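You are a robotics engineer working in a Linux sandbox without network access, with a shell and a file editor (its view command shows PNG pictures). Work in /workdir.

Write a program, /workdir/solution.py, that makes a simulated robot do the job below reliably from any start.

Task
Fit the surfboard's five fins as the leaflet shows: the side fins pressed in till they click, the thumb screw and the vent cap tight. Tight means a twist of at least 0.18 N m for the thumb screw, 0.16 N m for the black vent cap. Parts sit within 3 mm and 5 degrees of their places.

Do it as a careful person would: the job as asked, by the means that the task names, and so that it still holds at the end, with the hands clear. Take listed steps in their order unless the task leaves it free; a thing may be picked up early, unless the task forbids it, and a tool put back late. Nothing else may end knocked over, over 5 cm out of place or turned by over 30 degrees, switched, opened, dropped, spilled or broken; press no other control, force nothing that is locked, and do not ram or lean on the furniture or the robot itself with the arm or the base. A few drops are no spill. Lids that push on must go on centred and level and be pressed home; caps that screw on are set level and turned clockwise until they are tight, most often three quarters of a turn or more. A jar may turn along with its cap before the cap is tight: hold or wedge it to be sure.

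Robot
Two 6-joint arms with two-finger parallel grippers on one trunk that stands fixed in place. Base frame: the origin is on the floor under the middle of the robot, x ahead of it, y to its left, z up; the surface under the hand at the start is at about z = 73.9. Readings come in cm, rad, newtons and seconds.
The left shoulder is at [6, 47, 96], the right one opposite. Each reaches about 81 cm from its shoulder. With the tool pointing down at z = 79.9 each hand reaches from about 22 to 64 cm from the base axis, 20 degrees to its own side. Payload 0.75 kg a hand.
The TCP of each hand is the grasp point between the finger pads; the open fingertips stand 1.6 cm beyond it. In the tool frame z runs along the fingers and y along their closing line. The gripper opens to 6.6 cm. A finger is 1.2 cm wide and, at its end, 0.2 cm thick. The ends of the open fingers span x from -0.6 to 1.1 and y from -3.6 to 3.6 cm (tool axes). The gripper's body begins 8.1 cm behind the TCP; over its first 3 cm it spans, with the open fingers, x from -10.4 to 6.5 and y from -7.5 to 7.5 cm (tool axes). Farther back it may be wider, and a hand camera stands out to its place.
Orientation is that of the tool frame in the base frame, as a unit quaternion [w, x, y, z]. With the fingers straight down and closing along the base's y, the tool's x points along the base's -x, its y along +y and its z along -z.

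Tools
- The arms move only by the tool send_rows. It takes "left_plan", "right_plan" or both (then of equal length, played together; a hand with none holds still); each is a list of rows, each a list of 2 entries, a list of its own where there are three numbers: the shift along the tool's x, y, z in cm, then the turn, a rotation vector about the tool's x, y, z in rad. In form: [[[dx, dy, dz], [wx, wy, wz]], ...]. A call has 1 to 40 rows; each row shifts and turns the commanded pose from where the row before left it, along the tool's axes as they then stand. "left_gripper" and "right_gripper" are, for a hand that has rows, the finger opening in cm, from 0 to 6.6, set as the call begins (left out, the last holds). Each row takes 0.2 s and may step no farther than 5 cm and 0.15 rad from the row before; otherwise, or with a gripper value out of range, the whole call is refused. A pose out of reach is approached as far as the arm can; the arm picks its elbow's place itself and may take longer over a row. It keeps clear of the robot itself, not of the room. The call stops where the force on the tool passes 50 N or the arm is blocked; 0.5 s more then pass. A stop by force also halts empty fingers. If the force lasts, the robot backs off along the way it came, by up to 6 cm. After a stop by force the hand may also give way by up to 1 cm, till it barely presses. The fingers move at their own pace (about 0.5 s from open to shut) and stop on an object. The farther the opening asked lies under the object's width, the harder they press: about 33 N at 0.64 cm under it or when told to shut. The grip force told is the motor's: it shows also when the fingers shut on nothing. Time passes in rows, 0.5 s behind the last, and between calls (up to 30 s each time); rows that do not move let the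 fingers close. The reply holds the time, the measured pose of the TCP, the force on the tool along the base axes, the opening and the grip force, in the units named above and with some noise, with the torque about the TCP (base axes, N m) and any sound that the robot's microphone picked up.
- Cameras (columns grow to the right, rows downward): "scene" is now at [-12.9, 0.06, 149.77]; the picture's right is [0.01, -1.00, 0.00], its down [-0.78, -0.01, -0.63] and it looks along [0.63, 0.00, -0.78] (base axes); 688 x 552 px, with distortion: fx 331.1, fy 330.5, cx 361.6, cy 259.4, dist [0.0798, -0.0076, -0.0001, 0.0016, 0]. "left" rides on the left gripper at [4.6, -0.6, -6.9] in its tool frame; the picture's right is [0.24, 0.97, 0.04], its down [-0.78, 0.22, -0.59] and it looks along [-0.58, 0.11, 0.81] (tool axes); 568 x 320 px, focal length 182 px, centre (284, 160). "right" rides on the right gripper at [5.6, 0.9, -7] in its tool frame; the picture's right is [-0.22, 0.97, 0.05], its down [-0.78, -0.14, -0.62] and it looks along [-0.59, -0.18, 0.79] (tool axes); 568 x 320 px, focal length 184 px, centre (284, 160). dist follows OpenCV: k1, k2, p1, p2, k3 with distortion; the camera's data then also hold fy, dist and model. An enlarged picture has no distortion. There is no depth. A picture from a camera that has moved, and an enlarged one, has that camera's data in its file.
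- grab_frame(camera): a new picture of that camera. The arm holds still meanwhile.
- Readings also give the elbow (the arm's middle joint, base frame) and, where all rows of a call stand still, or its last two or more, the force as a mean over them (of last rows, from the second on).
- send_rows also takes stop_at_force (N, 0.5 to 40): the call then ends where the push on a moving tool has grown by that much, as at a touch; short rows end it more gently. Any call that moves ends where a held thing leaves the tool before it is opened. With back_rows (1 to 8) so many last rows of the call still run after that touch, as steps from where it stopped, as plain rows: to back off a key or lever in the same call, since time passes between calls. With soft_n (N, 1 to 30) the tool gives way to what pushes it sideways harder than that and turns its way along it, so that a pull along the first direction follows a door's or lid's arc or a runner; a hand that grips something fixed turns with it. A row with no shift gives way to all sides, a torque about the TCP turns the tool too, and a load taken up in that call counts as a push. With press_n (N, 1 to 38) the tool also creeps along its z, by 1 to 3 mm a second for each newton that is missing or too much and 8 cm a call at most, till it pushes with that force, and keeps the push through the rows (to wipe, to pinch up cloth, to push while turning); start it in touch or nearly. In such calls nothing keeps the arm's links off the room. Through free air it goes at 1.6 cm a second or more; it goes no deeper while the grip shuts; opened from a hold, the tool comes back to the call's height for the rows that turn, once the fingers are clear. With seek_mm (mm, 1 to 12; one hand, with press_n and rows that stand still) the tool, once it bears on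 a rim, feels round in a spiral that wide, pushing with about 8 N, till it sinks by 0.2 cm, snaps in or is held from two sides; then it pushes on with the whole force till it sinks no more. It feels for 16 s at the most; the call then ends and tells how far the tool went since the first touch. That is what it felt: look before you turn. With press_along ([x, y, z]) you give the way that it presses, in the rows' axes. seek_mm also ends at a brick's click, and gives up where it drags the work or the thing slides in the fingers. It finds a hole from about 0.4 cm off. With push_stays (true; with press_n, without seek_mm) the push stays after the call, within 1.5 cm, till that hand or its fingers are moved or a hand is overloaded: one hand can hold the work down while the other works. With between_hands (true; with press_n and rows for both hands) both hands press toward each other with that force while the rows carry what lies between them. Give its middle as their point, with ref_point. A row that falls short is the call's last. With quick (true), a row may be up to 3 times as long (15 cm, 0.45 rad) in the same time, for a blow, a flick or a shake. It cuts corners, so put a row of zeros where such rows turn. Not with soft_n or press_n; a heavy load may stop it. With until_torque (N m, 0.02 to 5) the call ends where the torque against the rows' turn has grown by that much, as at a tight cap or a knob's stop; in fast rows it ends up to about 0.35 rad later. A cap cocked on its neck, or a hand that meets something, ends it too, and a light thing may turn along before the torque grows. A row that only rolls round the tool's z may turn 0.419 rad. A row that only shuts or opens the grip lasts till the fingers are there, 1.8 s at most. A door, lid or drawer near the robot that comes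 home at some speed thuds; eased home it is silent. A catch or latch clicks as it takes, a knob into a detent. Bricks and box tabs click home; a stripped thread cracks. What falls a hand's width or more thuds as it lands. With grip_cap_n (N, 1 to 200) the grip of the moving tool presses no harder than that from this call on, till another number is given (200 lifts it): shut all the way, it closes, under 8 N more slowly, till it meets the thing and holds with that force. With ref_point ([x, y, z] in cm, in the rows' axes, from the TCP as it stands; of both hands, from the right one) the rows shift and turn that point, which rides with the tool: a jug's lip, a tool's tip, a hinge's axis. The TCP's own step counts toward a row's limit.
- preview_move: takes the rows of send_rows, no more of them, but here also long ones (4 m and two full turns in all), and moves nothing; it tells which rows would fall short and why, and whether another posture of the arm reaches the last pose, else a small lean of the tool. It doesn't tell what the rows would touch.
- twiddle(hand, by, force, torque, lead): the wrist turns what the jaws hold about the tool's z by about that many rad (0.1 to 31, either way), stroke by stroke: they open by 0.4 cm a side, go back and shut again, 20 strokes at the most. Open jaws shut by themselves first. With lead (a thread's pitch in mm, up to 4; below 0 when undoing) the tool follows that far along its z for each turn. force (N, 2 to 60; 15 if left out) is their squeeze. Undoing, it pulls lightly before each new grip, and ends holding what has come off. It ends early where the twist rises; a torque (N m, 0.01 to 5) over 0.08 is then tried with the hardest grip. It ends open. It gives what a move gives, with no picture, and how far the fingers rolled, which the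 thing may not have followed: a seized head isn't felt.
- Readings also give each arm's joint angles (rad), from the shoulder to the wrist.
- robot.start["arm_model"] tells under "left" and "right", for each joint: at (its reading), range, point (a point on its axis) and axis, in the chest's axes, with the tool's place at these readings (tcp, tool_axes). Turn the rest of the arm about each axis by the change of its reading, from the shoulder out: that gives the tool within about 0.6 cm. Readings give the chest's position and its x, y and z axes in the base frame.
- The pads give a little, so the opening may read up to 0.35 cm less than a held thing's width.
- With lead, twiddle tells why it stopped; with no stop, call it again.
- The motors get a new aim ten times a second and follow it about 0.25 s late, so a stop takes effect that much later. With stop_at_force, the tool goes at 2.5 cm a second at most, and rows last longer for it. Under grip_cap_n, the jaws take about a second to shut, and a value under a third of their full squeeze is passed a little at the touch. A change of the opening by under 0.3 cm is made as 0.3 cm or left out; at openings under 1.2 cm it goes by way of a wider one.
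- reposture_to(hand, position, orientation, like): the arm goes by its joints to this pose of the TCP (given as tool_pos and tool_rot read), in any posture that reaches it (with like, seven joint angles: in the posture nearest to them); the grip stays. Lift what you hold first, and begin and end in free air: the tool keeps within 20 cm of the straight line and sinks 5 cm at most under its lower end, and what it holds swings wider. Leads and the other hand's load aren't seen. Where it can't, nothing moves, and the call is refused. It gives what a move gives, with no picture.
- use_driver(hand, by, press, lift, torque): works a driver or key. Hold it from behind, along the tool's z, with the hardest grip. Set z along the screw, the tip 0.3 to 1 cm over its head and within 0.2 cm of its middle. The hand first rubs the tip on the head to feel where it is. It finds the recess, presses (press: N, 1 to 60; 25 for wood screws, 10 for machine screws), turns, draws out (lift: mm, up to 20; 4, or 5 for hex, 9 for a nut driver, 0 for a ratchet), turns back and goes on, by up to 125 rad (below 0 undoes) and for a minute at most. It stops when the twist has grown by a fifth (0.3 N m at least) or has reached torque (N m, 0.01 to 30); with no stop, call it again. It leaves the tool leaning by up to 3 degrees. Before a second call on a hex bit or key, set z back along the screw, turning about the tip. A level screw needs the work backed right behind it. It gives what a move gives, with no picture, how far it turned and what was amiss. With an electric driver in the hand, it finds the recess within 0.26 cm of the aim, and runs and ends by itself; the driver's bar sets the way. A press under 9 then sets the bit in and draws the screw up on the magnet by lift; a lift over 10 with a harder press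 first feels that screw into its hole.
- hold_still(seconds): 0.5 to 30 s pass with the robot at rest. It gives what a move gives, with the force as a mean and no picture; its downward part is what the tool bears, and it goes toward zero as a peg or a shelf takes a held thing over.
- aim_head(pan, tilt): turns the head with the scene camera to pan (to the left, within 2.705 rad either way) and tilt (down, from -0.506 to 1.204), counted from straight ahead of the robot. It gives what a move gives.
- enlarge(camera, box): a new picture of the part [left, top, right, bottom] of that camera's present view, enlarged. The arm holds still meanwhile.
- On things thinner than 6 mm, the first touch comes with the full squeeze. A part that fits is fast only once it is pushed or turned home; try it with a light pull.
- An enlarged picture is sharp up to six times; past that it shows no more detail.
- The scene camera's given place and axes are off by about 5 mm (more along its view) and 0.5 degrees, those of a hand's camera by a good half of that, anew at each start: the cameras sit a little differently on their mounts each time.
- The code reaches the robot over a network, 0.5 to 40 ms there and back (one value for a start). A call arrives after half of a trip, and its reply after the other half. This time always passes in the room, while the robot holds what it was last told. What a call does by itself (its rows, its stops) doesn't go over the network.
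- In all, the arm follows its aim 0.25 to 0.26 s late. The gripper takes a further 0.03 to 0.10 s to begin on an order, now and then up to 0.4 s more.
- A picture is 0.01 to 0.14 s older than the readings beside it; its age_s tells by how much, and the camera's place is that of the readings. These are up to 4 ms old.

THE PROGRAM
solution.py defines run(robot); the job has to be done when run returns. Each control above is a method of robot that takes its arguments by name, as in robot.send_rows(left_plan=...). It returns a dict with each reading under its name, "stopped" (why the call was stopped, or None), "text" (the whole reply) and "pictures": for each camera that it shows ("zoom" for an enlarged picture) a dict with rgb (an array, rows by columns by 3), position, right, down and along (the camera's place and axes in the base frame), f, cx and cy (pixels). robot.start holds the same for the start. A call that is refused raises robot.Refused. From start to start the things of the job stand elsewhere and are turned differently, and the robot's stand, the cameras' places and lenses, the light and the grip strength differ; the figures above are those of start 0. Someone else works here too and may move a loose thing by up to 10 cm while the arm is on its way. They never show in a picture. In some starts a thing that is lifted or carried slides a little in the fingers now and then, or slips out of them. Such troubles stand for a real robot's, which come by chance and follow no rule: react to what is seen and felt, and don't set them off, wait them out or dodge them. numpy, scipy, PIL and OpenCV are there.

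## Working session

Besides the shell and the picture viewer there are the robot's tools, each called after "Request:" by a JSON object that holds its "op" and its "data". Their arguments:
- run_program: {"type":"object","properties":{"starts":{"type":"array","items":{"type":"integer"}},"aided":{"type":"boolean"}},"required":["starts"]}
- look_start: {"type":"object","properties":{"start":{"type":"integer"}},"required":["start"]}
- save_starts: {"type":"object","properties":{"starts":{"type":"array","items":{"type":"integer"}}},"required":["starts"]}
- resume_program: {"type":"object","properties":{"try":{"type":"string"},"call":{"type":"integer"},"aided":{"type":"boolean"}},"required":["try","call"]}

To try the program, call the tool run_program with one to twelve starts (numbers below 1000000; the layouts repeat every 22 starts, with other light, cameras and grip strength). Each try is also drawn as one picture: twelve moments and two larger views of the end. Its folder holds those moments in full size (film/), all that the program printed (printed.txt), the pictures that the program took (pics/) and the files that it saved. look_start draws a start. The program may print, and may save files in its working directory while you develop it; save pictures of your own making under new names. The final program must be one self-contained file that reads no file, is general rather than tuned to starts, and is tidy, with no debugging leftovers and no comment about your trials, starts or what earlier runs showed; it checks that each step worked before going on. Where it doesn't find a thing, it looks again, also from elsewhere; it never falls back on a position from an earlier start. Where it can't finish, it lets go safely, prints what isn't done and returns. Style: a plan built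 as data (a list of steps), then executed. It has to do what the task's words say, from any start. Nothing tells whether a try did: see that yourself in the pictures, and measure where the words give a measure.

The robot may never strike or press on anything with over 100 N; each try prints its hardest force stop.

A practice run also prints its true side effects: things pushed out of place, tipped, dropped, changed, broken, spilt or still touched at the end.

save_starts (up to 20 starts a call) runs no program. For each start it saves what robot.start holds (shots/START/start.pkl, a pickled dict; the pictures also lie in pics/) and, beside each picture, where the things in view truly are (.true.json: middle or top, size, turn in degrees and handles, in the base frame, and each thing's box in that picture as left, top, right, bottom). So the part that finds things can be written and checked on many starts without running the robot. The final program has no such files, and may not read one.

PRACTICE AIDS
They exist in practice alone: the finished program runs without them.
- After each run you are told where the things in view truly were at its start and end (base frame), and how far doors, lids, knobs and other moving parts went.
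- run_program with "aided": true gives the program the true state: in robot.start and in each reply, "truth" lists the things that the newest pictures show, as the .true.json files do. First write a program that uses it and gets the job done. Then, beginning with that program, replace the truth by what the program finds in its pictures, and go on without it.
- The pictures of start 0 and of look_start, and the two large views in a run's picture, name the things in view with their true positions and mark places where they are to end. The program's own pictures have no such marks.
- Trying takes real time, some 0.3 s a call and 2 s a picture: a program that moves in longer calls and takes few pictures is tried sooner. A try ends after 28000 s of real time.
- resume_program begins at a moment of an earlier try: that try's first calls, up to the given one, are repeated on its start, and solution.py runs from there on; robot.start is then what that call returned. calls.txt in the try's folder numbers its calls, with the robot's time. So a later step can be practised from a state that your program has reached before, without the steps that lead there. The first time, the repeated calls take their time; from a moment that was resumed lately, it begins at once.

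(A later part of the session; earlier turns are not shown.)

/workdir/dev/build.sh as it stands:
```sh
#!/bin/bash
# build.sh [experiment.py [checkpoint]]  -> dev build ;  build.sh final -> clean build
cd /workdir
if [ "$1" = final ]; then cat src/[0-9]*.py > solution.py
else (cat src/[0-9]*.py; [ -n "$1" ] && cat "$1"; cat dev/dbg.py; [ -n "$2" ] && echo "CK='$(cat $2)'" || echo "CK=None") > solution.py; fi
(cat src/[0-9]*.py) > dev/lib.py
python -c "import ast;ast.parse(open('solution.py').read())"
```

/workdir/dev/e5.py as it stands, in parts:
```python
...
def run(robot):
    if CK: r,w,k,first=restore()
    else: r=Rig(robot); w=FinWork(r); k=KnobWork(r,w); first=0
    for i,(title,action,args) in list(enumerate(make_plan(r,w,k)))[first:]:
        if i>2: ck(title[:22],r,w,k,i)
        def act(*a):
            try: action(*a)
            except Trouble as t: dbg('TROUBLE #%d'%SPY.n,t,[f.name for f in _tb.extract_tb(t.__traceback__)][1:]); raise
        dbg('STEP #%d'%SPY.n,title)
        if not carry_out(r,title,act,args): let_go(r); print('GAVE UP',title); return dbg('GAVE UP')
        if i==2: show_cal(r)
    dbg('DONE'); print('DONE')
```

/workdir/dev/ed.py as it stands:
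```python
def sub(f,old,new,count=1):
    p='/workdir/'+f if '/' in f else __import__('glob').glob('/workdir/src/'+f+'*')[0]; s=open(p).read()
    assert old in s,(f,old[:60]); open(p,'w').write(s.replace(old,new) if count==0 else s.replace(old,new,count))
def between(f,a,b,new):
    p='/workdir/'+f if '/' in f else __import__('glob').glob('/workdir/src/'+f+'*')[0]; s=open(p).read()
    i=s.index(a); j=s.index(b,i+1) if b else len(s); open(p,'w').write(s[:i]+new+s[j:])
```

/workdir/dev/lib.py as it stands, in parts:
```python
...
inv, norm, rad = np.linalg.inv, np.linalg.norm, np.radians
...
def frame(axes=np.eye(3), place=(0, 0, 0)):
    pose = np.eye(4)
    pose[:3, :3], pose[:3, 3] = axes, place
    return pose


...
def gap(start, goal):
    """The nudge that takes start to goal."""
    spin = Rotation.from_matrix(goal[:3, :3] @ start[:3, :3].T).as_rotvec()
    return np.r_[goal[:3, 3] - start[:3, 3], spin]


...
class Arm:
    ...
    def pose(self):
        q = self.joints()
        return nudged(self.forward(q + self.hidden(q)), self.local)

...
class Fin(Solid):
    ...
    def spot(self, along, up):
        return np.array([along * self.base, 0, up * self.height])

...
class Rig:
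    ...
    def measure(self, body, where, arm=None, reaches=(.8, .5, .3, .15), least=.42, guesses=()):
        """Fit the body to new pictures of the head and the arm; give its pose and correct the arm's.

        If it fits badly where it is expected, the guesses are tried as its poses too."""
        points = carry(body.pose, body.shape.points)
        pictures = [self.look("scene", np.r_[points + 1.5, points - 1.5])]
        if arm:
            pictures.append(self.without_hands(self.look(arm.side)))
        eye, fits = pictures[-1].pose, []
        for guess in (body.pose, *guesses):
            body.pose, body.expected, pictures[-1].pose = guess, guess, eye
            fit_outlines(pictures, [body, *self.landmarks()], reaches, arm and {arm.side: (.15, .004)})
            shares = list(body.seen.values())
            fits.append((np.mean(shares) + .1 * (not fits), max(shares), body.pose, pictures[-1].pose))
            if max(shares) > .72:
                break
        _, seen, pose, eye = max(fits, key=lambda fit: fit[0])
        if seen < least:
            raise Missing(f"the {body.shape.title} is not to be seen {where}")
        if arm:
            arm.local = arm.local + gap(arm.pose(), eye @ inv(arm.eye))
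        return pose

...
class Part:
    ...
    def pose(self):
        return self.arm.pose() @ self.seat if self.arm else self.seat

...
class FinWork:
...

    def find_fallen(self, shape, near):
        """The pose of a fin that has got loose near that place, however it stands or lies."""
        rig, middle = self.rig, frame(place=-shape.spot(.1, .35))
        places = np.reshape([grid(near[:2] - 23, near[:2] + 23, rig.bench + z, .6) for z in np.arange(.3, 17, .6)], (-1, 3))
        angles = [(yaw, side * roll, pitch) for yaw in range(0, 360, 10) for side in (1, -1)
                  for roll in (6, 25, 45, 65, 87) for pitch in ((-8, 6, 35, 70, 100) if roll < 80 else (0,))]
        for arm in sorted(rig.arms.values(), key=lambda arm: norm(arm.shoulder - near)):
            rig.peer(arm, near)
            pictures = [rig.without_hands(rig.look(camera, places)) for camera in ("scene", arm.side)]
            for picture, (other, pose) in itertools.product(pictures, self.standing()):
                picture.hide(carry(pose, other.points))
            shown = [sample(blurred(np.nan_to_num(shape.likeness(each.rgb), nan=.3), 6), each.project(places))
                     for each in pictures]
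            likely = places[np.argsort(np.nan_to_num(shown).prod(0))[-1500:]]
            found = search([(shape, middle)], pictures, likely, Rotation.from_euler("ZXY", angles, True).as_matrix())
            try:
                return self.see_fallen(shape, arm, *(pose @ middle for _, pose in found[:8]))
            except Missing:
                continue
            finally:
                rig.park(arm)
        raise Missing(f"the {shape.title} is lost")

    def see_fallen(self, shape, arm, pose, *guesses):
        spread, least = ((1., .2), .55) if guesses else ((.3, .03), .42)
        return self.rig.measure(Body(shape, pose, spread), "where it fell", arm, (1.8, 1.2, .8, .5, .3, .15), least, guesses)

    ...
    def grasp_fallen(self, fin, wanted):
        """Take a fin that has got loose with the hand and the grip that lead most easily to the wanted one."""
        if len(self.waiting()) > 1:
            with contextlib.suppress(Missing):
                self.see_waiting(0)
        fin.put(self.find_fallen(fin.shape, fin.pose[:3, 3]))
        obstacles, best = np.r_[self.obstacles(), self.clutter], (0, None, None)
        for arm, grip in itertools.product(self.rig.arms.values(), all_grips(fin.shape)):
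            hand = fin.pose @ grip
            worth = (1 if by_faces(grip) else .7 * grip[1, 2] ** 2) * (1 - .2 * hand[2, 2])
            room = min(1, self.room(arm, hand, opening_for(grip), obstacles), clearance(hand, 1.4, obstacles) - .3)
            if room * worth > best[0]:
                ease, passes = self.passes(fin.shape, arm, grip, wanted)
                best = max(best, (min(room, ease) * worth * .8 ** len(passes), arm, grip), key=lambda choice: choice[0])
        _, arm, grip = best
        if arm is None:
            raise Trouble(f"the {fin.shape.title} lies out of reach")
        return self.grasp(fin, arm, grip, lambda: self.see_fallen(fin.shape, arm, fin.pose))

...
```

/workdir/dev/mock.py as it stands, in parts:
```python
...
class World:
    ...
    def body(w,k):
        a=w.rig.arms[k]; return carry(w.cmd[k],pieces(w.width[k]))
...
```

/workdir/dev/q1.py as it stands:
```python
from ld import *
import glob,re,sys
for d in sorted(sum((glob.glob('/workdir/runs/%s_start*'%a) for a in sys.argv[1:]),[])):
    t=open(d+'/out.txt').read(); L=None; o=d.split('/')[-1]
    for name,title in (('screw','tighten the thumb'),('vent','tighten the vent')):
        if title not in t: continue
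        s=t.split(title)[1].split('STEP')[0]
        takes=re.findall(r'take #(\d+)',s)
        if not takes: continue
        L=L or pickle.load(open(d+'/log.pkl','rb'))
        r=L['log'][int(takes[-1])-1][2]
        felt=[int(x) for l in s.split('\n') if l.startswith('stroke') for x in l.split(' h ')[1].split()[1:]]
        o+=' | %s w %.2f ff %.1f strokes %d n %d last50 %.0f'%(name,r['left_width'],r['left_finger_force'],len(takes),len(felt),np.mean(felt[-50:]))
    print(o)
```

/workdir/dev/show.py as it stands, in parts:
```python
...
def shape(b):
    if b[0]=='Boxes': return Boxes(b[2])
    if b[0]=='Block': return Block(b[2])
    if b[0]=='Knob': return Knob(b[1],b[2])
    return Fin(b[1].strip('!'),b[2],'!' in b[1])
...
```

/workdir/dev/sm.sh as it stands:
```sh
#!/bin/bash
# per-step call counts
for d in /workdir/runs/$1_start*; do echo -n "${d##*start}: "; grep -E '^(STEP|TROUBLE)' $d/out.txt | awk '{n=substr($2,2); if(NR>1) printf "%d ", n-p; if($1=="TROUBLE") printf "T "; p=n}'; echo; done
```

```bash
cd /workdir/dev && python - <<'E'
from ed import *
sub('40',"""            shares = list(body.seen.values())
            fits.append((np.mean(shares) + .1 * (not fits), max(shares), body.pose, pictures[-1].pose))
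            if max(shares) > .72:
                break
""","""            shares = list(body.seen.values())
            score = np.mean(shares) + .1 * (not fits)
            fits.append((score, max(shares), body.pose, pictures[-1].pose))
            if min(score, max(shares)) > .72:
                break
""")
sub('50',"""    def find_fallen(self, shape, near):
        \"\"\"The pose of a fin that has got loose near that place, however it stands or lies.\"\"\"
        rig, middle = self.rig, frame(place=-shape.spot(.1, .35))
""","""    def find_fallen(self, shape, last):
        \"\"\"The pose of a fin that has got loose at the last one, however it stands or lies.\"\"\"
        rig, middle, near = self.rig, frame(place=-shape.spot(.1, .35)), last[:3, 3]
""")
sub('50',"""            try:
                return self.see_fallen(shape, arm, *(pose @ middle for _, pose in found[:8]))
""","""            found.sort(key=lambda each: each[0] * (norm(gap(last, each[1])[3:]) / 10 - 1))
            try:
                return self.see_fallen(shape, arm, *(pose @ middle for _, pose in found[:14]))
""")
sub('50',"self.find_fallen(fin.shape, fin.pose[:3, 3])","self.find_fallen(fin.shape, fin.pose)")
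E
sed -i 's/if i>2: ck/if i>3: ck/' e5.py; cd .. && dev/build.sh dev/e5.py && rm -rf src_049 && cp -r src src_049
```

```text
(no output)
```

Request:
{"op": "run_program", "data": {"starts": [121,122,123,124,125,126,127,128,129,130,131,132]}}

```text
start 121: the program ran to its end; ended at 1637 s after 1096 calls; force stops 0; side effects: none; picture: runs/049_start121/film.png
truly, at the start (base frame, cm): red centre fin middle [57.5, -1.8, 81.7], turned -84.0 degrees; orange fin middle [34.1, -6.3, 80.7], turned -84.0 degrees; orange fin middle [39.9, -5.7, 80.7], turned -84.0 degrees; yellow fin middle [45.6, -4.8, 79.4], turned -82.0 degrees; yellow fin middle [51.4, -4.2, 79.4], turned -84.0 degrees; thumb screw middle [50.2, -23.9, 76.0], turned 44.0 degrees; black vent cap middle [56.0, -23.6, 76.0], turned 67.0 degrees; fin holder middle [45.5, -3.9, 74.7], turned -84.0 degrees; screw holder middle [53.1, -23.8, 74.6], turned -86.0 degrees
truly, at the end (base frame, cm): red centre fin middle [53.1, 18.2, 87.9], turned -91.0 degrees; orange fin middle [38.9, 33.4, 86.9], turned -91.0 degrees; orange fin middle [68.0, 32.8, 86.9], turned -91.0 degrees; yellow fin middle [42.3, 21.0, 85.6], turned -91.0 degrees; yellow fin middle [64.1, 20.6, 85.6], turned -91.0 degrees; thumb screw middle [53.3, 27.1, 82.8], turned -156.0 degrees; black vent cap middle [53.6, 40.2, 82.4], turned -142.0 degrees; screw holder middle [53.3, -23.7, 74.6], turned -86.0 degrees
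DONE

start 122: the program ran to its end; ended at 1876 s after 1184 calls; force stops 0; side effects: none; picture: runs/049_start122/film.png
truly, at the start (base frame, cm): red centre fin middle [52.4, -1.6, 81.1], turned -85.0 degrees; orange fin middle [29.3, -5.5, 80.1], turned -85.0 degrees; orange fin middle [35.0, -5.1, 80.1], turned -85.0 degrees; yellow fin middle [40.7, -4.3, 78.9], turned -85.0 degrees; yellow fin middle [46.3, -3.8, 78.9], turned -85.0 degrees; thumb screw middle [45.7, -16.1, 75.6], turned 103.0 degrees; black vent cap middle [51.3, -17.2, 75.6], turned 171.0 degrees; fin holder middle [40.6, -3.4, 74.3], turned -85.0 degrees; screw holder middle [48.5, -16.6, 74.2], turned -101.0 degrees
truly, at the end (base frame, cm): red centre fin middle [47.4, 27.6, 87.2], turned -87.0 degrees; orange fin middle [32.3, 41.3, 86.3], turned -86.0 degrees; orange fin middle [60.8, 43.1, 86.3], turned -86.0 degrees; yellow fin middle [36.7, 29.5, 85.0], turned -86.0 degrees; yellow fin middle [57.9, 30.8, 85.0], turned -86.0 degrees; thumb screw middle [46.9, 36.3, 82.2], turned 139.0 degrees; black vent cap middle [46.1, 49.1, 81.9], turned -50.0 degrees; screw holder middle [48.7, -19.8, 74.2], turned -85.0 degrees
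set the far rear fin in: something has slipped out of the right hand
DONE

start 123: the program ran to its end; ended at 1748 s after 1179 calls; force stops 0; side effects: none; picture: runs/049_start123/film.png
truly, at the start (base frame, cm): red centre fin middle [62.0, -7.9, 81.2], turned -90.0 degrees; orange fin middle [39.2, -10.1, 80.2], turned -90.0 degrees; orange fin middle [44.8, -10.1, 80.2], turned -90.0 degrees; yellow fin middle [50.4, -9.7, 79.0], turned -90.0 degrees; yellow fin middle [56.0, -9.7, 79.0], turned -90.0 degrees; thumb screw middle [46.3, -24.4, 75.7], turned -52.0 degrees; black vent cap middle [51.6, -22.8, 75.7], turned -126.0 degrees; screw holder middle [48.9, -23.6, 74.4], turned -73.0 degrees; fin holder middle [50.4, -8.8, 74.5], turned -90.0 degrees
truly, at the end (base frame, cm): red centre fin middle [50.7, 14.3, 87.1], turned -85.0 degrees; orange fin middle [35.5, 27.3, 86.2], turned -85.0 degrees; orange fin middle [63.3, 29.7, 86.2], turned -85.0 degrees; yellow fin middle [40.1, 15.8, 84.9], turned -85.0 degrees; yellow fin middle [60.8, 17.6, 84.9], turned -85.0 degrees; thumb screw middle [49.9, 22.8, 82.2], turned 94.0 degrees; black vent cap middle [48.8, 35.3, 81.9], turned 151.0 degrees; screw holder middle [49.0, -23.3, 74.4], turned -73.0 degrees
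bring the screw holder within reach: something has slipped out of the right hand
bring the screw holder within reach: the right hand does not hold the screw holder
put the screw holder back: something has slipped out of the right hand
put the screw holder back: something has slipped out of the right hand
DONE

start 124: the program ran to its end; ended at 1719 s after 1121 calls; force stops 0; side effects: none; picture: runs/049_start124/film.png
truly, at the start (base frame, cm): red centre fin middle [57.8, 0.0, 83.2], turned -74.0 degrees; orange fin middle [35.5, -8.6, 82.2], turned -74.0 degrees; orange fin middle [41.1, -7.0, 82.2], turned -74.0 degrees; yellow fin middle [46.6, -5.1, 80.9], turned -74.0 degrees; yellow fin middle [52.3, -3.5, 80.9], turned -74.0 degrees; thumb screw middle [42.4, -24.3, 77.5], turned 21.0 degrees; black vent cap middle [48.1, -25.7, 77.5], turned -1.0 degrees; screw holder middle [45.3, -25.0, 76.1], turned -104.0 degrees; fin holder middle [46.4, -4.2, 76.2], turned -74.0 degrees
truly, at the end (base frame, cm): red centre fin middle [50.3, 16.8, 89.4], turned -91.0 degrees; orange fin middle [35.8, 31.9, 88.5], turned -91.0 degrees; orange fin middle [65.1, 31.6, 88.5], turned -90.0 degrees; yellow fin middle [39.4, 19.5, 87.2], turned -90.0 degrees; yellow fin middle [61.2, 19.3, 87.2], turned -91.0 degrees; thumb screw middle [50.4, 25.7, 84.3], turned 43.0 degrees; black vent cap middle [50.5, 38.9, 83.9], turned 153.0 degrees; screw holder middle [45.2, -24.9, 76.1], turned -104.0 degrees
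DONE

start 125: the program ran to its end; ended at 1924 s after 1464 calls; force stops 0; side effects: none; picture: runs/049_start125/film.png
truly, at the start (base frame, cm): red centre fin middle [62.3, -9.8, 82.3], turned -102.0 degrees; orange fin middle [38.6, -6.8, 81.3], turned -102.0 degrees; orange fin middle [44.3, -8.0, 81.3], turned -102.0 degrees; yellow fin middle [50.1, -9.0, 80.0], turned -102.0 degrees; yellow fin middle [55.7, -10.2, 80.0], turned -102.0 degrees; thumb screw middle [43.0, -26.0, 76.6], turned 43.0 degrees; black vent cap middle [48.3, -23.8, 76.6], turned -30.0 degrees; screw holder middle [45.7, -24.9, 75.3], turned -68.0 degrees; fin holder middle [50.3, -8.0, 75.4], turned -102.0 degrees
truly, at the end (base frame, cm): red centre fin middle [55.0, 18.5, 88.5], turned -93.0 degrees; orange fin middle [41.2, 34.1, 87.5], turned -93.0 degrees; orange fin middle [70.3, 32.7, 87.5], turned -93.0 degrees; yellow fin middle [44.3, 21.6, 86.2], turned -93.0 degrees; yellow fin middle [66.0, 20.6, 86.2], turned -93.0 degrees; thumb screw middle [55.5, 27.4, 83.4], turned 34.0 degrees; black vent cap middle [56.1, 40.4, 83.1], turned 74.0 degrees; screw holder middle [45.8, -24.8, 75.3], turned -68.0 degrees
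set the far front fin in: the orange fin does not go into its box
set the far front fin in: the orange fin does not go into its box
set the far front fin in: the orange fin does not go into its box
DONE

start 126: the program ran to its end; ended at 1595 s after 1063 calls; force stops 0; side effects: none; picture: runs/049_start126/film.png
truly, at the start (base frame, cm): red centre fin middle [55.9, -2.7, 82.8], turned -89.0 degrees; orange fin middle [32.5, -5.3, 81.8], turned -89.0 degrees; orange fin middle [38.2, -5.1, 81.8], turned -89.0 degrees; yellow fin middle [44.0, -4.7, 80.5], turned -89.0 degrees; yellow fin middle [49.7, -4.6, 80.5], turned -89.0 degrees; thumb screw middle [32.6, -27.1, 77.2], turned -162.0 degrees; black vent cap middle [38.0, -29.2, 77.2], turned 168.0 degrees; screw holder middle [35.3, -28.2, 75.9], turned -111.0 degrees; fin holder middle [44.0, -3.8, 76.0], turned -89.0 degrees
truly, at the end (base frame, cm): red centre fin middle [50.8, 16.2, 89.0], turned -90.0 degrees; orange fin middle [36.4, 30.9, 88.0], turned -90.0 degrees; orange fin middle [65.2, 30.9, 88.0], turned -90.0 degrees; yellow fin middle [40.1, 18.7, 86.7], turned -90.0 degrees; yellow fin middle [61.5, 18.7, 86.7], turned -90.0 degrees; thumb screw middle [50.8, 24.9, 83.9], turned -154.0 degrees; black vent cap middle [50.8, 37.9, 83.6], turned -49.0 degrees; screw holder middle [35.0, -27.9, 75.9], turned -110.0 degrees
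DONE

start 127: the program ran to its end; ended at 1632 s after 1080 calls; force stops 0; side effects: none; picture: runs/049_start127/film.png
truly, at the start (base frame, cm): red centre fin middle [54.7, -1.8, 83.1], turned -84.0 degrees; orange fin middle [31.2, -6.4, 82.1], turned -84.0 degrees; orange fin middle [37.0, -5.8, 82.1], turned -84.0 degrees; yellow fin middle [42.8, -4.9, 80.8], turned -84.0 degrees; yellow fin middle [48.6, -4.2, 80.8], turned -84.0 degrees; thumb screw middle [45.0, -22.9, 77.4], turned -148.0 degrees; black vent cap middle [50.8, -21.8, 77.4], turned 152.0 degrees; fin holder middle [42.7, -3.9, 76.1], turned -84.0 degrees; screw holder middle [47.9, -22.4, 76.0], turned -80.0 degrees
truly, at the end (base frame, cm): red centre fin middle [52.0, 18.7, 89.3], turned -90.0 degrees; orange fin middle [37.4, 33.7, 88.3], turned -90.0 degrees; orange fin middle [66.7, 33.5, 88.3], turned -90.0 degrees; yellow fin middle [41.0, 21.3, 87.0], turned -90.0 degrees; yellow fin middle [62.9, 21.2, 87.0], turned -90.0 degrees; thumb screw middle [52.0, 27.6, 84.2], turned -56.0 degrees; black vent cap middle [52.1, 40.7, 83.8], turned 109.0 degrees; screw holder middle [48.2, -22.6, 76.0], turned -77.0 degrees
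set the far front fin in: something has slipped out of the right hand
DONE

start 128: the program ran to its end; ended at 1431 s after 951 calls; force stops 0; side effects: none; picture: runs/049_start128/film.png
truly, at the start (base frame, cm): red centre fin middle [57.8, 0.1, 82.5], turned -84.0 degrees; orange fin middle [32.1, -5.1, 81.4], turned -84.0 degrees; orange fin middle [38.4, -4.4, 81.4], turned -84.0 degrees; yellow fin middle [44.8, -3.4, 80.0], turned -84.0 degrees; yellow fin middle [51.1, -2.6, 80.0], turned -84.0 degrees; thumb screw middle [34.8, -21.0, 76.3], turned 161.0 degrees; black vent cap middle [40.3, -17.7, 76.3], turned 62.0 degrees; screw holder middle [37.5, -19.4, 74.8], turned -59.0 degrees; fin holder middle [44.6, -2.3, 74.9], turned -84.0 degrees; leaflet middle [81.9, -14.2, 87.5], turned -81.0 degrees
truly, at the end (base frame, cm): red centre fin middle [48.6, 22.4, 89.3], turned -83.0 degrees; orange fin middle [30.8, 36.8, 88.3], turned -83.0 degrees; orange fin middle [62.5, 40.6, 88.3], turned -83.0 degrees; yellow fin middle [36.4, 23.8, 86.8], turned -83.0 degrees; yellow fin middle [60.1, 26.7, 86.8], turned -83.0 degrees; thumb screw middle [47.4, 32.1, 83.7], turned -57.0 degrees; black vent cap middle [45.7, 46.4, 83.3], turned 87.0 degrees; screw holder middle [37.8, -19.2, 74.8], turned -58.0 degrees
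DONE

start 129: the program ran to its end; ended at 1543 s after 1015 calls; force stops 0; side effects: none; picture: runs/049_start129/film.png
truly, at the start (base frame, cm): red centre fin middle [60.4, -6.2, 83.1], turned -90.0 degrees; orange fin middle [36.3, -8.3, 82.1], turned -90.0 degrees; orange fin middle [42.2, -8.3, 82.1], turned -90.0 degrees; yellow fin middle [48.1, -8.0, 80.8], turned -90.0 degrees; yellow fin middle [54.0, -8.0, 80.8], turned -90.0 degrees; thumb screw middle [39.7, -20.4, 77.4], turned 160.0 degrees; black vent cap middle [45.1, -22.9, 77.4], turned 56.0 degrees; screw holder middle [42.4, -21.6, 76.0], turned -115.0 degrees; fin holder middle [48.1, -7.0, 76.1], turned -90.0 degrees
truly, at the end (base frame, cm): red centre fin middle [52.0, 21.2, 89.4], turned -87.0 degrees; orange fin middle [36.7, 35.7, 88.4], turned -88.0 degrees; orange fin middle [66.1, 36.9, 88.4], turned -87.0 degrees; yellow fin middle [41.0, 23.4, 87.1], turned -87.0 degrees; yellow fin middle [62.9, 24.3, 87.1], turned -87.0 degrees; thumb screw middle [51.7, 30.2, 84.2], turned 115.0 degrees; black vent cap middle [51.1, 43.5, 83.9], turned 120.0 degrees; screw holder middle [42.6, -24.4, 76.0], turned -100.0 degrees
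DONE

start 130: the program ran to its end; ended at 414 s after 283 calls; force stops 0; side effects: none; picture: runs/049_start130/film.png
truly, at the start (base frame, cm): red centre fin middle [62.7, -15.9, 80.9], turned -122.0 degrees; orange fin middle [42.5, -5.5, 79.9], turned -122.0 degrees; orange fin middle [47.2, -8.5, 79.9], turned -122.0 degrees; yellow fin middle [52.0, -11.2, 78.7], turned -122.0 degrees; yellow fin middle [56.7, -14.1, 78.7], turned -122.0 degrees; thumb screw middle [38.4, -30.2, 75.5], turned -175.0 degrees; black vent cap middle [43.8, -29.3, 75.5], turned 166.0 degrees; fin holder middle [52.5, -10.4, 74.3], turned -122.0 degrees; screw holder middle [41.1, -29.7, 74.2], turned -81.0 degrees
truly, at the end (base frame, cm): red centre fin middle [51.5, 14.0, 86.8], turned -94.0 degrees; orange fin middle [42.5, -5.5, 79.9], turned -122.0 degrees; orange fin middle [47.2, -8.5, 79.9], turned -122.0 degrees; yellow fin middle [52.0, -11.2, 78.7], turned -122.0 degrees; yellow fin middle [56.7, -14.2, 78.7], turned -122.0 degrees; thumb screw middle [43.3, 5.7, 83.8], turned -111.0 degrees; black vent cap middle [44.0, 11.1, 83.8], turned -119.0 degrees
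set the thumb screw in: something has slipped out of the left hand
set the thumb screw in: the thumb screw is not to be seen in its hole
set the thumb screw in: the thumb screw is not to be seen in its hole
set the thumb screw in: the left hand does not hold the thumb screw
GAVE UP set the thumb screw in

start 131: the program ran to its end; ended at 1585 s after 1047 calls; force stops 0; side effects: none; picture: runs/049_start131/film.png
truly, at the start (base frame, cm): red centre fin middle [52.9, 3.7, 82.0], turned -93.0 degrees; orange fin middle [29.4, 2.7, 81.0], turned -93.0 degrees; orange fin middle [35.1, 2.4, 81.0], turned -93.0 degrees; yellow fin middle [40.8, 2.5, 79.7], turned -93.0 degrees; yellow fin middle [46.6, 2.2, 79.7], turned -93.0 degrees; thumb screw middle [49.8, -14.0, 76.4], turned -127.0 degrees; black vent cap middle [54.4, -17.5, 76.4], turned -89.0 degrees; fin holder middle [40.9, 3.4, 75.1], turned -93.0 degrees; screw holder middle [52.1, -15.8, 75.0], turned -127.0 degrees
truly, at the end (base frame, cm): red centre fin middle [51.1, 20.8, 88.1], turned -94.0 degrees; orange fin middle [37.7, 36.3, 87.1], turned -94.0 degrees; orange fin middle [66.3, 34.5, 87.1], turned -94.0 degrees; yellow fin middle [40.5, 24.0, 85.9], turned -93.0 degrees; yellow fin middle [61.9, 22.6, 85.9], turned -93.0 degrees; thumb screw middle [51.6, 29.5, 83.1], turned -121.0 degrees; black vent cap middle [52.4, 42.4, 82.7], turned -169.0 degrees
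DONE

start 132: the program ran to its end; ended at 1595 s after 1058 calls; force stops 0; side effects: none; picture: runs/049_start132/film.png
truly, at the start (base frame, cm): red centre fin middle [54.3, 4.2, 81.8], turned -90.0 degrees; orange fin middle [31.4, 2.2, 80.9], turned -90.0 degrees; orange fin middle [37.0, 2.2, 80.9], turned -90.0 degrees; yellow fin middle [42.6, 2.5, 79.6], turned -90.0 degrees; yellow fin middle [48.2, 2.5, 79.6], turned -90.0 degrees; thumb screw middle [29.5, -14.4, 76.4], turned -139.0 degrees; black vent cap middle [34.9, -12.8, 76.4], turned 54.0 degrees; screw holder middle [32.2, -13.6, 75.0], turned -73.0 degrees; fin holder middle [42.6, 3.4, 75.1], turned -90.0 degrees
truly, at the end (base frame, cm): red centre fin middle [48.5, 24.4, 87.8], turned -87.0 degrees; orange fin middle [33.7, 38.1, 86.9], turned -87.0 degrees; orange fin middle [61.8, 39.5, 86.9], turned -87.0 degrees; yellow fin middle [37.9, 26.4, 85.7], turned -87.0 degrees; yellow fin middle [58.8, 27.5, 85.7], turned -87.0 degrees; thumb screw middle [48.1, 33.0, 82.9], turned -151.0 degrees; black vent cap middle [47.4, 45.6, 82.6], turned -26.0 degrees; screw holder middle [32.2, -13.9, 75.0], turned -74.0 degrees
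DONE
```

```bash
cd /workdir/dev && ./sm.sh 049 | cut -c1-260; python q1.py 049 | cut -c1-200; grep -h "^final" ../runs/049_*/out.txt | grep -v centre | awk '{print $NF}' | sort | uniq -c
```

```text
121: 7 23 22 2 106 3 36 52 293 52 123 43 77 3 74 3 77 21 76 
122: 5 23 22 2 77 3 69 46 362 44 110 42 23 T 117 3 73 3 76 3 78 
123: 6 21 22 2 111 3 25 T 9 T 51 58 294 58 89 25 T 40 T 45 75 3 73 3 85 3 75 
124: 5 24 22 2 95 3 39 55 343 54 103 40 80 3 69 3 82 20 76 
125: 5 24 22 2 82 3 36 50 283 53 128 42 80 18 89 3 140 T 161 T 98 T 54 17 71 
126: 6 23 22 2 70 3 41 56 262 131 101 39 77 3 74 3 67 3 77 
127: 5 24 22 2 70 3 43 52 271 54 108 32 83 3 78 3 19 T 105 22 78 
128: 7 20 22 2 94 3 47 48 229 42 99 43 75 3 63 3 68 3 77 
129: 7 22 22 2 74 3 57 41 301 53 90 40 71 3 72 3 73 3 75 
130: 6 21 22 2 74 3 36 30 T 19 T 18 T 36 T 
131: 6 24 22 2 78 3 46 52 284 53 100 41 70 3 79 3 89 19 70 
132: 6 23 22 2 75 3 43 40 356 56 83 39 74 3 71 3 80 3 73 
049_start121 | screw w 2.27 ff 33.1 strokes 10 n 132 last50 35 | vent w 2.51 ff 32.6 strokes 5 n 52 last50 33
049_start122 | screw w 2.21 ff 32.9 strokes 9 n 236 last50 26 | vent w 2.42 ff 33.2 strokes 4 n 57 last50 32
049_start123 | screw w 2.15 ff 32.9 strokes 9 n 141 last50 35 | vent w 2.42 ff 32.8 strokes 3 n 42 last50 39
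049_start124 | screw w 2.27 ff 32.4 strokes 10 n 193 last50 30 | vent w 2.52 ff 32.8 strokes 4 n 44 last50 37
049_start125 | screw w 2.27 ff 33.2 strokes 10 n 138 last50 34 | vent w 2.52 ff 32.8 strokes 5 n 51 last50 33
049_start126 | screw w 2.25 ff 31.1 strokes 8 n 145 last50 31 | vent w 2.49 ff 31.5 strokes 4 n 52 last50 33
049_start127 | screw w 2.27 ff 30.6 strokes 10 n 127 last50 35 | vent w 2.55 ff 31.4 strokes 4 n 45 last50 36
049_start128 | screw w 2.50 ff 33.2 strokes 9 n 94 last50 35 | vent w 2.81 ff 32.9 strokes 4 n 39 last50 41
049_start129 | screw w 2.30 ff 32.4 strokes 10 n 159 last50 31 | vent w 2.56 ff 33.5 strokes 3 n 48 last50 34
049_start130
049_start131 | screw w 2.23 ff 32.9 strokes 10 n 139 last50 34 | vent w 2.48 ff 33.0 strokes 4 n 45 last50 36
049_start132 | screw w 2.18 ff 33.1 strokes 10 n 220 last50 27 | vent w 2.42 ff 32.4 strokes 3 n 40 last50 40
      7 False
     45 True
```

```bash
cd /workdir; ls; ls runs | tail -20; wc -l src/*; cat dev/sm.sh; cat dev/build.sh
```

```text
dev
pics
runs
shots
solution.py
src
src_019
src_020
src_033
src_037
src_039
src_042
src_049
start0
survey
048_start0
048_start11
048_start15
048_start16
048_start19
048_start2
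048_start5
048_start9
049_start121
049_start122
049_start123
049_start124
049_start125
049_start126
049_start127
049_start128
049_start129
049_start130
049_start131
049_start132
   78 src/10_geom.py
  303 src/20_arm.py
  157 src/30_picture.py
   44 src/35_board.py
  192 src/37_shapes.py
  239 src/40_rig.py
   93 src/45_part.py
  382 src/50_fins.py
  276 src/60_knobs.py
   58 src/70_plan.py
 1822 total
#!/bin/bash
# per-step call counts
for d in /workdir/runs/$1_start*; do echo -n "${d##*start}: "; grep -E '^(STEP|TROUBLE)' $d/out.txt | awk '{n=substr($2,2); if(NR>1) printf "%d ", n-p; if($1=="TROUBLE") printf "T "; p=n}'; echo; done
#!/bin/bash
# build.sh [experiment.py [checkpoint]]  -> dev build ;  build.sh final -> clean build
cd /workdir
if [ "$1" = final ]; then cat src/[0-9]*.py > solution.py
else (cat src/[0-9]*.py; [ -n "$1" ] && cat "$1"; cat dev/dbg.py; [ -n "$2" ] && echo "CK='$(cat $2)'" || echo "CK=None") > solution.py; fi
(cat src/[0-9]*.py) > dev/lib.py
python -c "import ast;ast.parse(open('solution.py').read())"
```

```bash
cd /workdir; cat src/60_knobs.py
```

```text
# ---------------------------------------------------------------- thumb screw and vent cap

class KnobWork:
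    """The right hand stands the screw holder on the board's tail, where the left can reach the knobs."""

    STANDS = [(4, -9), (6, -8.5), (8, -8), (1.5, -9.5), (9.5, -7.5)]     # in the board's frame
    HOLD = np.array([.22, 0, 1.25])     # a held knob's middle in the tool frame
    # A knob follows a twist slowly. It is tight once it has borne, for so many steps, that much more than is asked.
    PROOFS = [(50, .16), (120, .1), (200, .06), (300, .02)]

    def __init__(self, rig, fins):
        self.rig, self.fins = rig, fins
        self.waiting, self.block, self.home = list(Block.SEATS), None, None
        self.height = None      # of the knob that stands in its hole
        self.felt = []          # the torques that it has borne, step by step

    def stored(self, name):
        """A knob and its pose in the holder."""
        knob = Knob(name, self.rig.size)
        return knob, frame(place=knob.size * Block.SEATS[name] * X + knob.stored * Z)

    def parts(self):
        """The holder and the knobs that are still in it, with their poses in its frame."""
        return [(Block(self.rig.size), frame()), *map(self.stored, self.waiting)]

    def find_holder(self):
        """Look for the holder where it was last, then all over the bench and the board's tail."""
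        rig, shape = self.rig, Block(self.rig.size)
        if self.block:
            last = self.block.pose
            with contextlib.suppress(Missing):
                below = upright(np.r_[last[:2, 3], rig.ground(last[:3, 3]) + shape.depth], yaw_of(last))
                return self.see_holder(Part(rig, shape, below))
        places = grid((22, -50), (74, 30), 0, .5).reshape(-1, 3)
        places[:, 2] = rig.ground(places) + shape.depth
        yaws = rad(np.arange(0, 360, 5)) if self.waiting else yaw_of(self.block.pose) + rad(np.arange(-90, 90, 5))
        for picture in rig.surveys(places):
            for _, pose in search(self.parts(), [picture], places, turn(yaws[:, None] * Z), .3)[:8]:
                with contextlib.suppress(Missing):
                    return self.see_holder(Part(rig, shape, pose))
        raise Missing("the screw holder is not to be seen")

    def see_holder(self, block, arm=None):
        """Correct the standing holder's pose; with the arm over it, that must be known well."""
        spread, reaches, least = (.15, (.5, .3, .15), .3) if arm else (.5, (1.2, .8, .5, .3, .15), .6)
        body = Body(block.shape, block.pose, (spread, spread, .05, .005, .005, spread / 5))
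        pose = self.rig.measure(body, "where it was", arm, reaches, least)
        block.put(upright(pose[:3, 3], yaw_of(pose)))
        self.block = block
        self.fins.clutter = np.concatenate([carry(block.pose @ seat, shape.points) for shape, seat in self.parts()])

    def grip_on_holder(self, along, lean, side):
        """The right hand's pose across the holder, with the fingertips just clear of what it stands on."""
        hand = hand_pose(0 * X, 180, lean, side)
        tips = carry(hand, np.concatenate([corners(loft)[:4] for loft in gripper_lofts(6.6)[:2]]))
        return shifted(hand, along * X - np.r_[tips[:, :2].mean(0), tips[:, 2].min() + self.block.shape.depth - .35])

    def plan_move(self, start, goals):
        """The room (cm) that the best way of moving the holder leaves, its grip and its goal."""
        arm, obstacles = self.rig.right, self.fins.obstacles()

        def room(hand):
            hands = [shifted(hand, up * Z) for up in (0, 3, 6, 9)]
            return min(1.8, 30 * arm.leeway(*hands[:2]), *(clearance(each, 6.6, obstacles) for each in hands))

        best = -np.inf, None, None
        for side, along, lean in itertools.product((0, 7, -7, 14, -14), (0, -2, 2, -4, 4), (-20, -30, -10, -40, 0, -48, 10)):
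            grip = self.grip_on_holder(along, lean, side)
            flaw = .05 * abs(side) + .05 * abs(along) + .003 * abs(lean + 20)
            at_start = room(start @ grip) if 1.8 - flaw > best[0] else -np.inf
            for rank, goal in enumerate(goals):
                if at_start - flaw - .02 * rank > best[0]:
                    best = max(best, (min(at_start, room(goal @ grip)) - flaw - .02 * rank, grip, goal),
                               key=lambda choice: choice[0])
        return best

    def move_holder(self, grip, goal):
        rig, arm, block = self.rig, self.rig.right, self.block
        over = rig.bench + 19.5 * rig.size
        if not rig.carried:
            arm.travel(arm.reachable(shifted(block.pose @ grip, 6 * Z), 0), over, 6.6)
            for _ in range(2):
                self.see_holder(block, arm)
                arm.move(shifted(block.pose @ grip, 3 * Z), 1., within=.12)
            arm.move(block.pose @ grip, .6, within=.15)
            block.clasp(arm)
            rig.carried, self.home = block, block.pose if self.home is None else self.home
        if norm(goal[:3, 3] - block.pose[:3, 3]) > 4:
            arm.move(shifted(arm.pose(), 3 * Z), .6)
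            arm.travel(block.hand_for(shifted(goal, 2.5 * Z)), over, step=1.5)
            block.see_in_hand(arm, (.5, .15, .3, .02, .1, .02), (.8, .5, .3, .15), 0)
        arm.move(block.hand_for(shifted(goal, .6 * Z)), .4, within=.2)
        block.sink(goal, .8)
        block.release(6.6)
        block.put(upright(np.r_[block.pose[:2, 3], goal[2, 3]], yaw_of(block.pose)))
        arm.move(shifted(arm.pose(), 3.5 * Z), .6)
        rig.park(arm)
        self.find_holder()
        if norm(gap(self.block.pose, goal)[:3]) > 1.8:
            raise Trouble("the screw holder does not stand where it should")

    def beside(self, pose):
        """Poses of the holder that are a little farther from the fins."""
        return [nudged(pose, np.r_[2.8 * self.fins.holder[:3, 0], rad(yaw) * Z]) for yaw in (0, 15, -15)]

    def fetch_holder(self):
        rig = self.rig
        stands = [rig.board @ upright(rig.size * np.array([x, y, Block.HEIGHT]), np.pi) for x, y in self.STANDS]
        over_screw = self.stored("screw")[1] @ hand_pose((self.HOLD[2] + 3) * Z, 180)
        stands = [stand for stand in stands if rig.left.leeway(stand @ over_screw) > .05] or stands
        if rig.carried:
            return self.move_holder(None, max(stands, key=lambda stand: rig.right.leeway(self.block.hand_for(stand))))
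        rig.park(rig.right)
        self.fins.find_holder()
        self.find_holder()
        room, grip, stand = self.plan_move(self.block.pose, stands)
        for enough in (.9, .3, 0):
            if room < enough:
                aside = max(self.beside(self.block.pose), key=lambda pose: self.plan_move(pose, stands)[0])
                self.move_holder(*self.plan_move(self.block.pose, [aside])[1:])
                room, grip, stand = self.plan_move(self.block.pose, stands)
        self.move_holder(grip, stand)

    def return_holder(self):
        if self.rig.carried:
            return self.move_holder(None, self.beside(self.home)[0])
        self.fins.find_holder()
        self.find_holder()
        room, grip, goal = self.plan_move(self.block.pose, [self.home])
        if room < .9:
            room, grip, goal = self.plan_move(self.block.pose, [self.home, *self.beside(self.home)])
        self.move_holder(grip, goal)

    @staticmethod
    def hand_at(place, yaw, hold=HOLD):
        return hand_pose(place, yaw) @ frame(place=-hold)

    def best_yaw(self, place, rise):
        """For the left hand round a knob there: clear of the fins, with both cameras' views apart."""
        arm, obstacles = self.rig.left, self.fins.obstacles()
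        to_head = unit(self.rig.head[:3, 3] - place)
        sight = place + np.arange(3, 25, .5)[:, None] * to_head

        def merit(yaw):
            hands = self.hand_at(place, yaw), self.hand_at(place + rise * Z, yaw)
            apart = norm(unit((hands[0] @ arm.eye)[:3, 3] - place) - to_head)
            return (min(1.5, 20 * arm.leeway(*hands), clearance(hands[0], 4.5, obstacles))
                    + .3 * min(clearance(hand, 3, sight) for hand in hands) + .6 * min(apart, .8))

        return max(range(0, 360, 10), key=merit)

    def see_stored(self, knob, arm=None):
        """Correct the pose of a knob that stands in the holder or, having slipped, on it beside its hole."""
        shape, seat = self.stored(knob.shape.name)
        shifts = grid((-1.2, -1.2), (1.2, 1.2), shape.depth - shape.stored, .6).reshape(-1, 3)
        beside = [shifted(self.block.pose @ seat, by) for by in shifts]
        body = Body(shape, knob.pose, (.4, .4, .05, .01, .01, .001))
        knob.put(self.rig.measure(body, "in its holder", arm, (.6, .4, .25, .15), .65, beside))

    def pick(self, name):
        rig, arm = self.rig, self.rig.left
        shape, seat = self.stored(name)
        self.find_holder()
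        knob = Part(rig, shape, self.block.pose @ seat)
        with contextlib.suppress(Missing):
            self.see_stored(knob)
        yaw = self.best_yaw(knob.pose[:3, 3], 2)
        arm.travel(self.hand_at(knob.pose[:3, 3] + 3 * Z, yaw), rig.board[2, 3] + 17, shape.thick + 1.6)
        for height in (1.5, 0, 0):
            self.see_stored(knob, arm)
            arm.move(self.hand_at(knob.pose[:3, 3] + height * Z, yaw), .5, within=.07)
        knob.clasp(arm)
        rig.carried = knob
        arm.move(shifted(arm.pose(), 2.5 * Z), .3)
        return knob

    def rim_of(self, name):
        """The top of a knob's hole; the thumb screw's leads through the red fin's plate."""
        return self.rig.seat(name)[:3, 3] + Fin.PLATE[3] * self.rig.size * (name == "screw") * Z

    def set_in(self, knob):
        rig, arm, shape = self.rig, self.rig.left, knob.shape
        place = self.rim_of(shape.name) + shape.depth * Z
        mouth = upright(place, yaw_of(self.hand_at(place, self.best_yaw(place, -1)) @ knob.seat))
        self.height, self.felt = place[2] - shape.entry, []
        arm.travel(knob.hand_for(shifted(mouth, 2 * Z)), rig.board[2, 3] + 19)
        arm.move(knob.hand_for(shifted(mouth, .8 * Z)), .5, within=.12)
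        for spread, short in ((.15, .25), (.2, .3), (.3, .35)):
            rig.locate(arm)
            knob.see_in_hand(arm, (.2, .2, .2, .02, .02, .001), (.6, .4, .25, .15), .3)
            arm.move(knob.hand_for(shifted(mouth, .3 * Z)), .5, within=.07)
            if knob.feel_in(mouth, shape.entry - short, spread):
                return knob.sink(mouth, 1.6)
            knob.lift_off(mouth, .8)
        raise Trouble(f"the {shape.title} does not go into its hole")

    def insert(self, name):
        """Bring the knob from the holder and stand it in its hole, unless it has already slipped into that."""
        try:
            knob = self.rig.carried or self.pick(name)
        except Missing:
            if self.height is None:
                raise
            self.rig.park(self.rig.left)
            self.see_set(Knob(name, self.rig.size))
        else:
            self.set_in(knob)
            self.height = knob.pose[2, 3]
            knob.release(knob.shape.thick + 1.3)
        self.waiting.remove(name)

    def see_set(self, shape, arm=None):
        """Where the knob is that stands in its hole."""
        pose = frame(place=np.r_[self.rig.seat(shape.name)[:2, 3], self.height])
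        pose = self.rig.measure(Body(shape, pose, (.03, .03, .3, .001, .001, .001)), "in its hole", arm, (.5, .3, .15))
        self.height = pose[2, 3]
        return pose[:3, 3]

    def is_loose(self):
        return max(self.felt[-5 if len(self.felt) < 30 else -25:], default=0) < .1

    def is_tight(self, torque):
        borne = np.sort(np.convolve([0, *self.felt], np.ones(8) / 8))[::-1]
        return any(borne[:count].sum() / count > torque + margin for count, margin in self.PROOFS)

    def stroke(self, knob, hold, torque):
        """Turn the held knob clockwise: fast till it resists, then in small steps whose torques are noted."""
        arm, end, felt = knob.arm, knob.arm.low[5] + .05, self.felt
        arm.relax(2 * self.is_loose())
        if self.is_loose() and arm.roll_to(end, hold, .1, until_torque=.09):
            return
        place, step = knob.pose[:3, 3], .04
        for count in range(60):
            arm.roll_to(arm.command[5] - step, hold, rest=5)
            felt.append(arm.reading("ft_torque")[2])
            step = np.clip((min(max(felt[-12:]) + .07, torque + .26) - felt[-1]) / 6, 0, .04)
            wandered, loose = norm(knob.pose[:3, 3] - place) > .25, count > 5 and self.is_loose()
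            if wandered or loose or arm.command[5] < end or self.is_tight(torque):
                return

    def tighten(self, name, torque):
        """Screw the knob down stroke by stroke.

        Once it resists, it is gripped as deep as the fingertips allow; if it stays short of
        tight for long, every other stroke takes it with another part of the pads."""
        rig, arm, shape = self.rig, self.rig.left, Knob(name, self.rig.size)
        place = np.r_[rig.seat(name)[:2, 3], self.height]
        if norm(arm.pose()[:3, 3] - place) > 3:
            arm.travel(self.hand_at(place + 1.5 * Z, self.best_yaw(place, 1)), rig.board[2, 3] + 19, shape.thick + 1.3)
        looking = arm.joints()[5]

        def centre(height, hold=self.HOLD, within=None):
            arm.move(self.hand_at(place + height * Z, np.degrees(yaw_of(arm.pose())), hold), .3, within=within)

        for count in range(24):
            place, hold = self.see_set(shape, arm), self.HOLD.copy()
            if not self.is_loose():
                hold[0] += .3 * (count % 2) * (len(self.felt) > 150)
                hold[2] = np.clip(1.92 + self.rim_of(name)[2] - place[2], .7, hold[2])
            if norm(carry(arm.pose(), self.HOLD) - place - .3 * Z) > .35:
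                centre(.3, within=.15)
            arm.roll_to(arm.high[5] - .08, 0 * X)
            centre(0, hold, .07)
            knob = Part(rig, shape, frame(place=place))
            knob.clasp(arm)
            self.stroke(knob, hold, torque)
            arm.grip(shape.thick + 1.5)
            if self.is_tight(torque):
                self.height = None
                arm.move(shifted(arm.pose(), 4 * Z), 1.)
                return rig.park(arm)
            centre(.3)
            arm.roll_to(looking, 0 * X)
        raise Trouble(f"the {shape.title} does not come tight")
```

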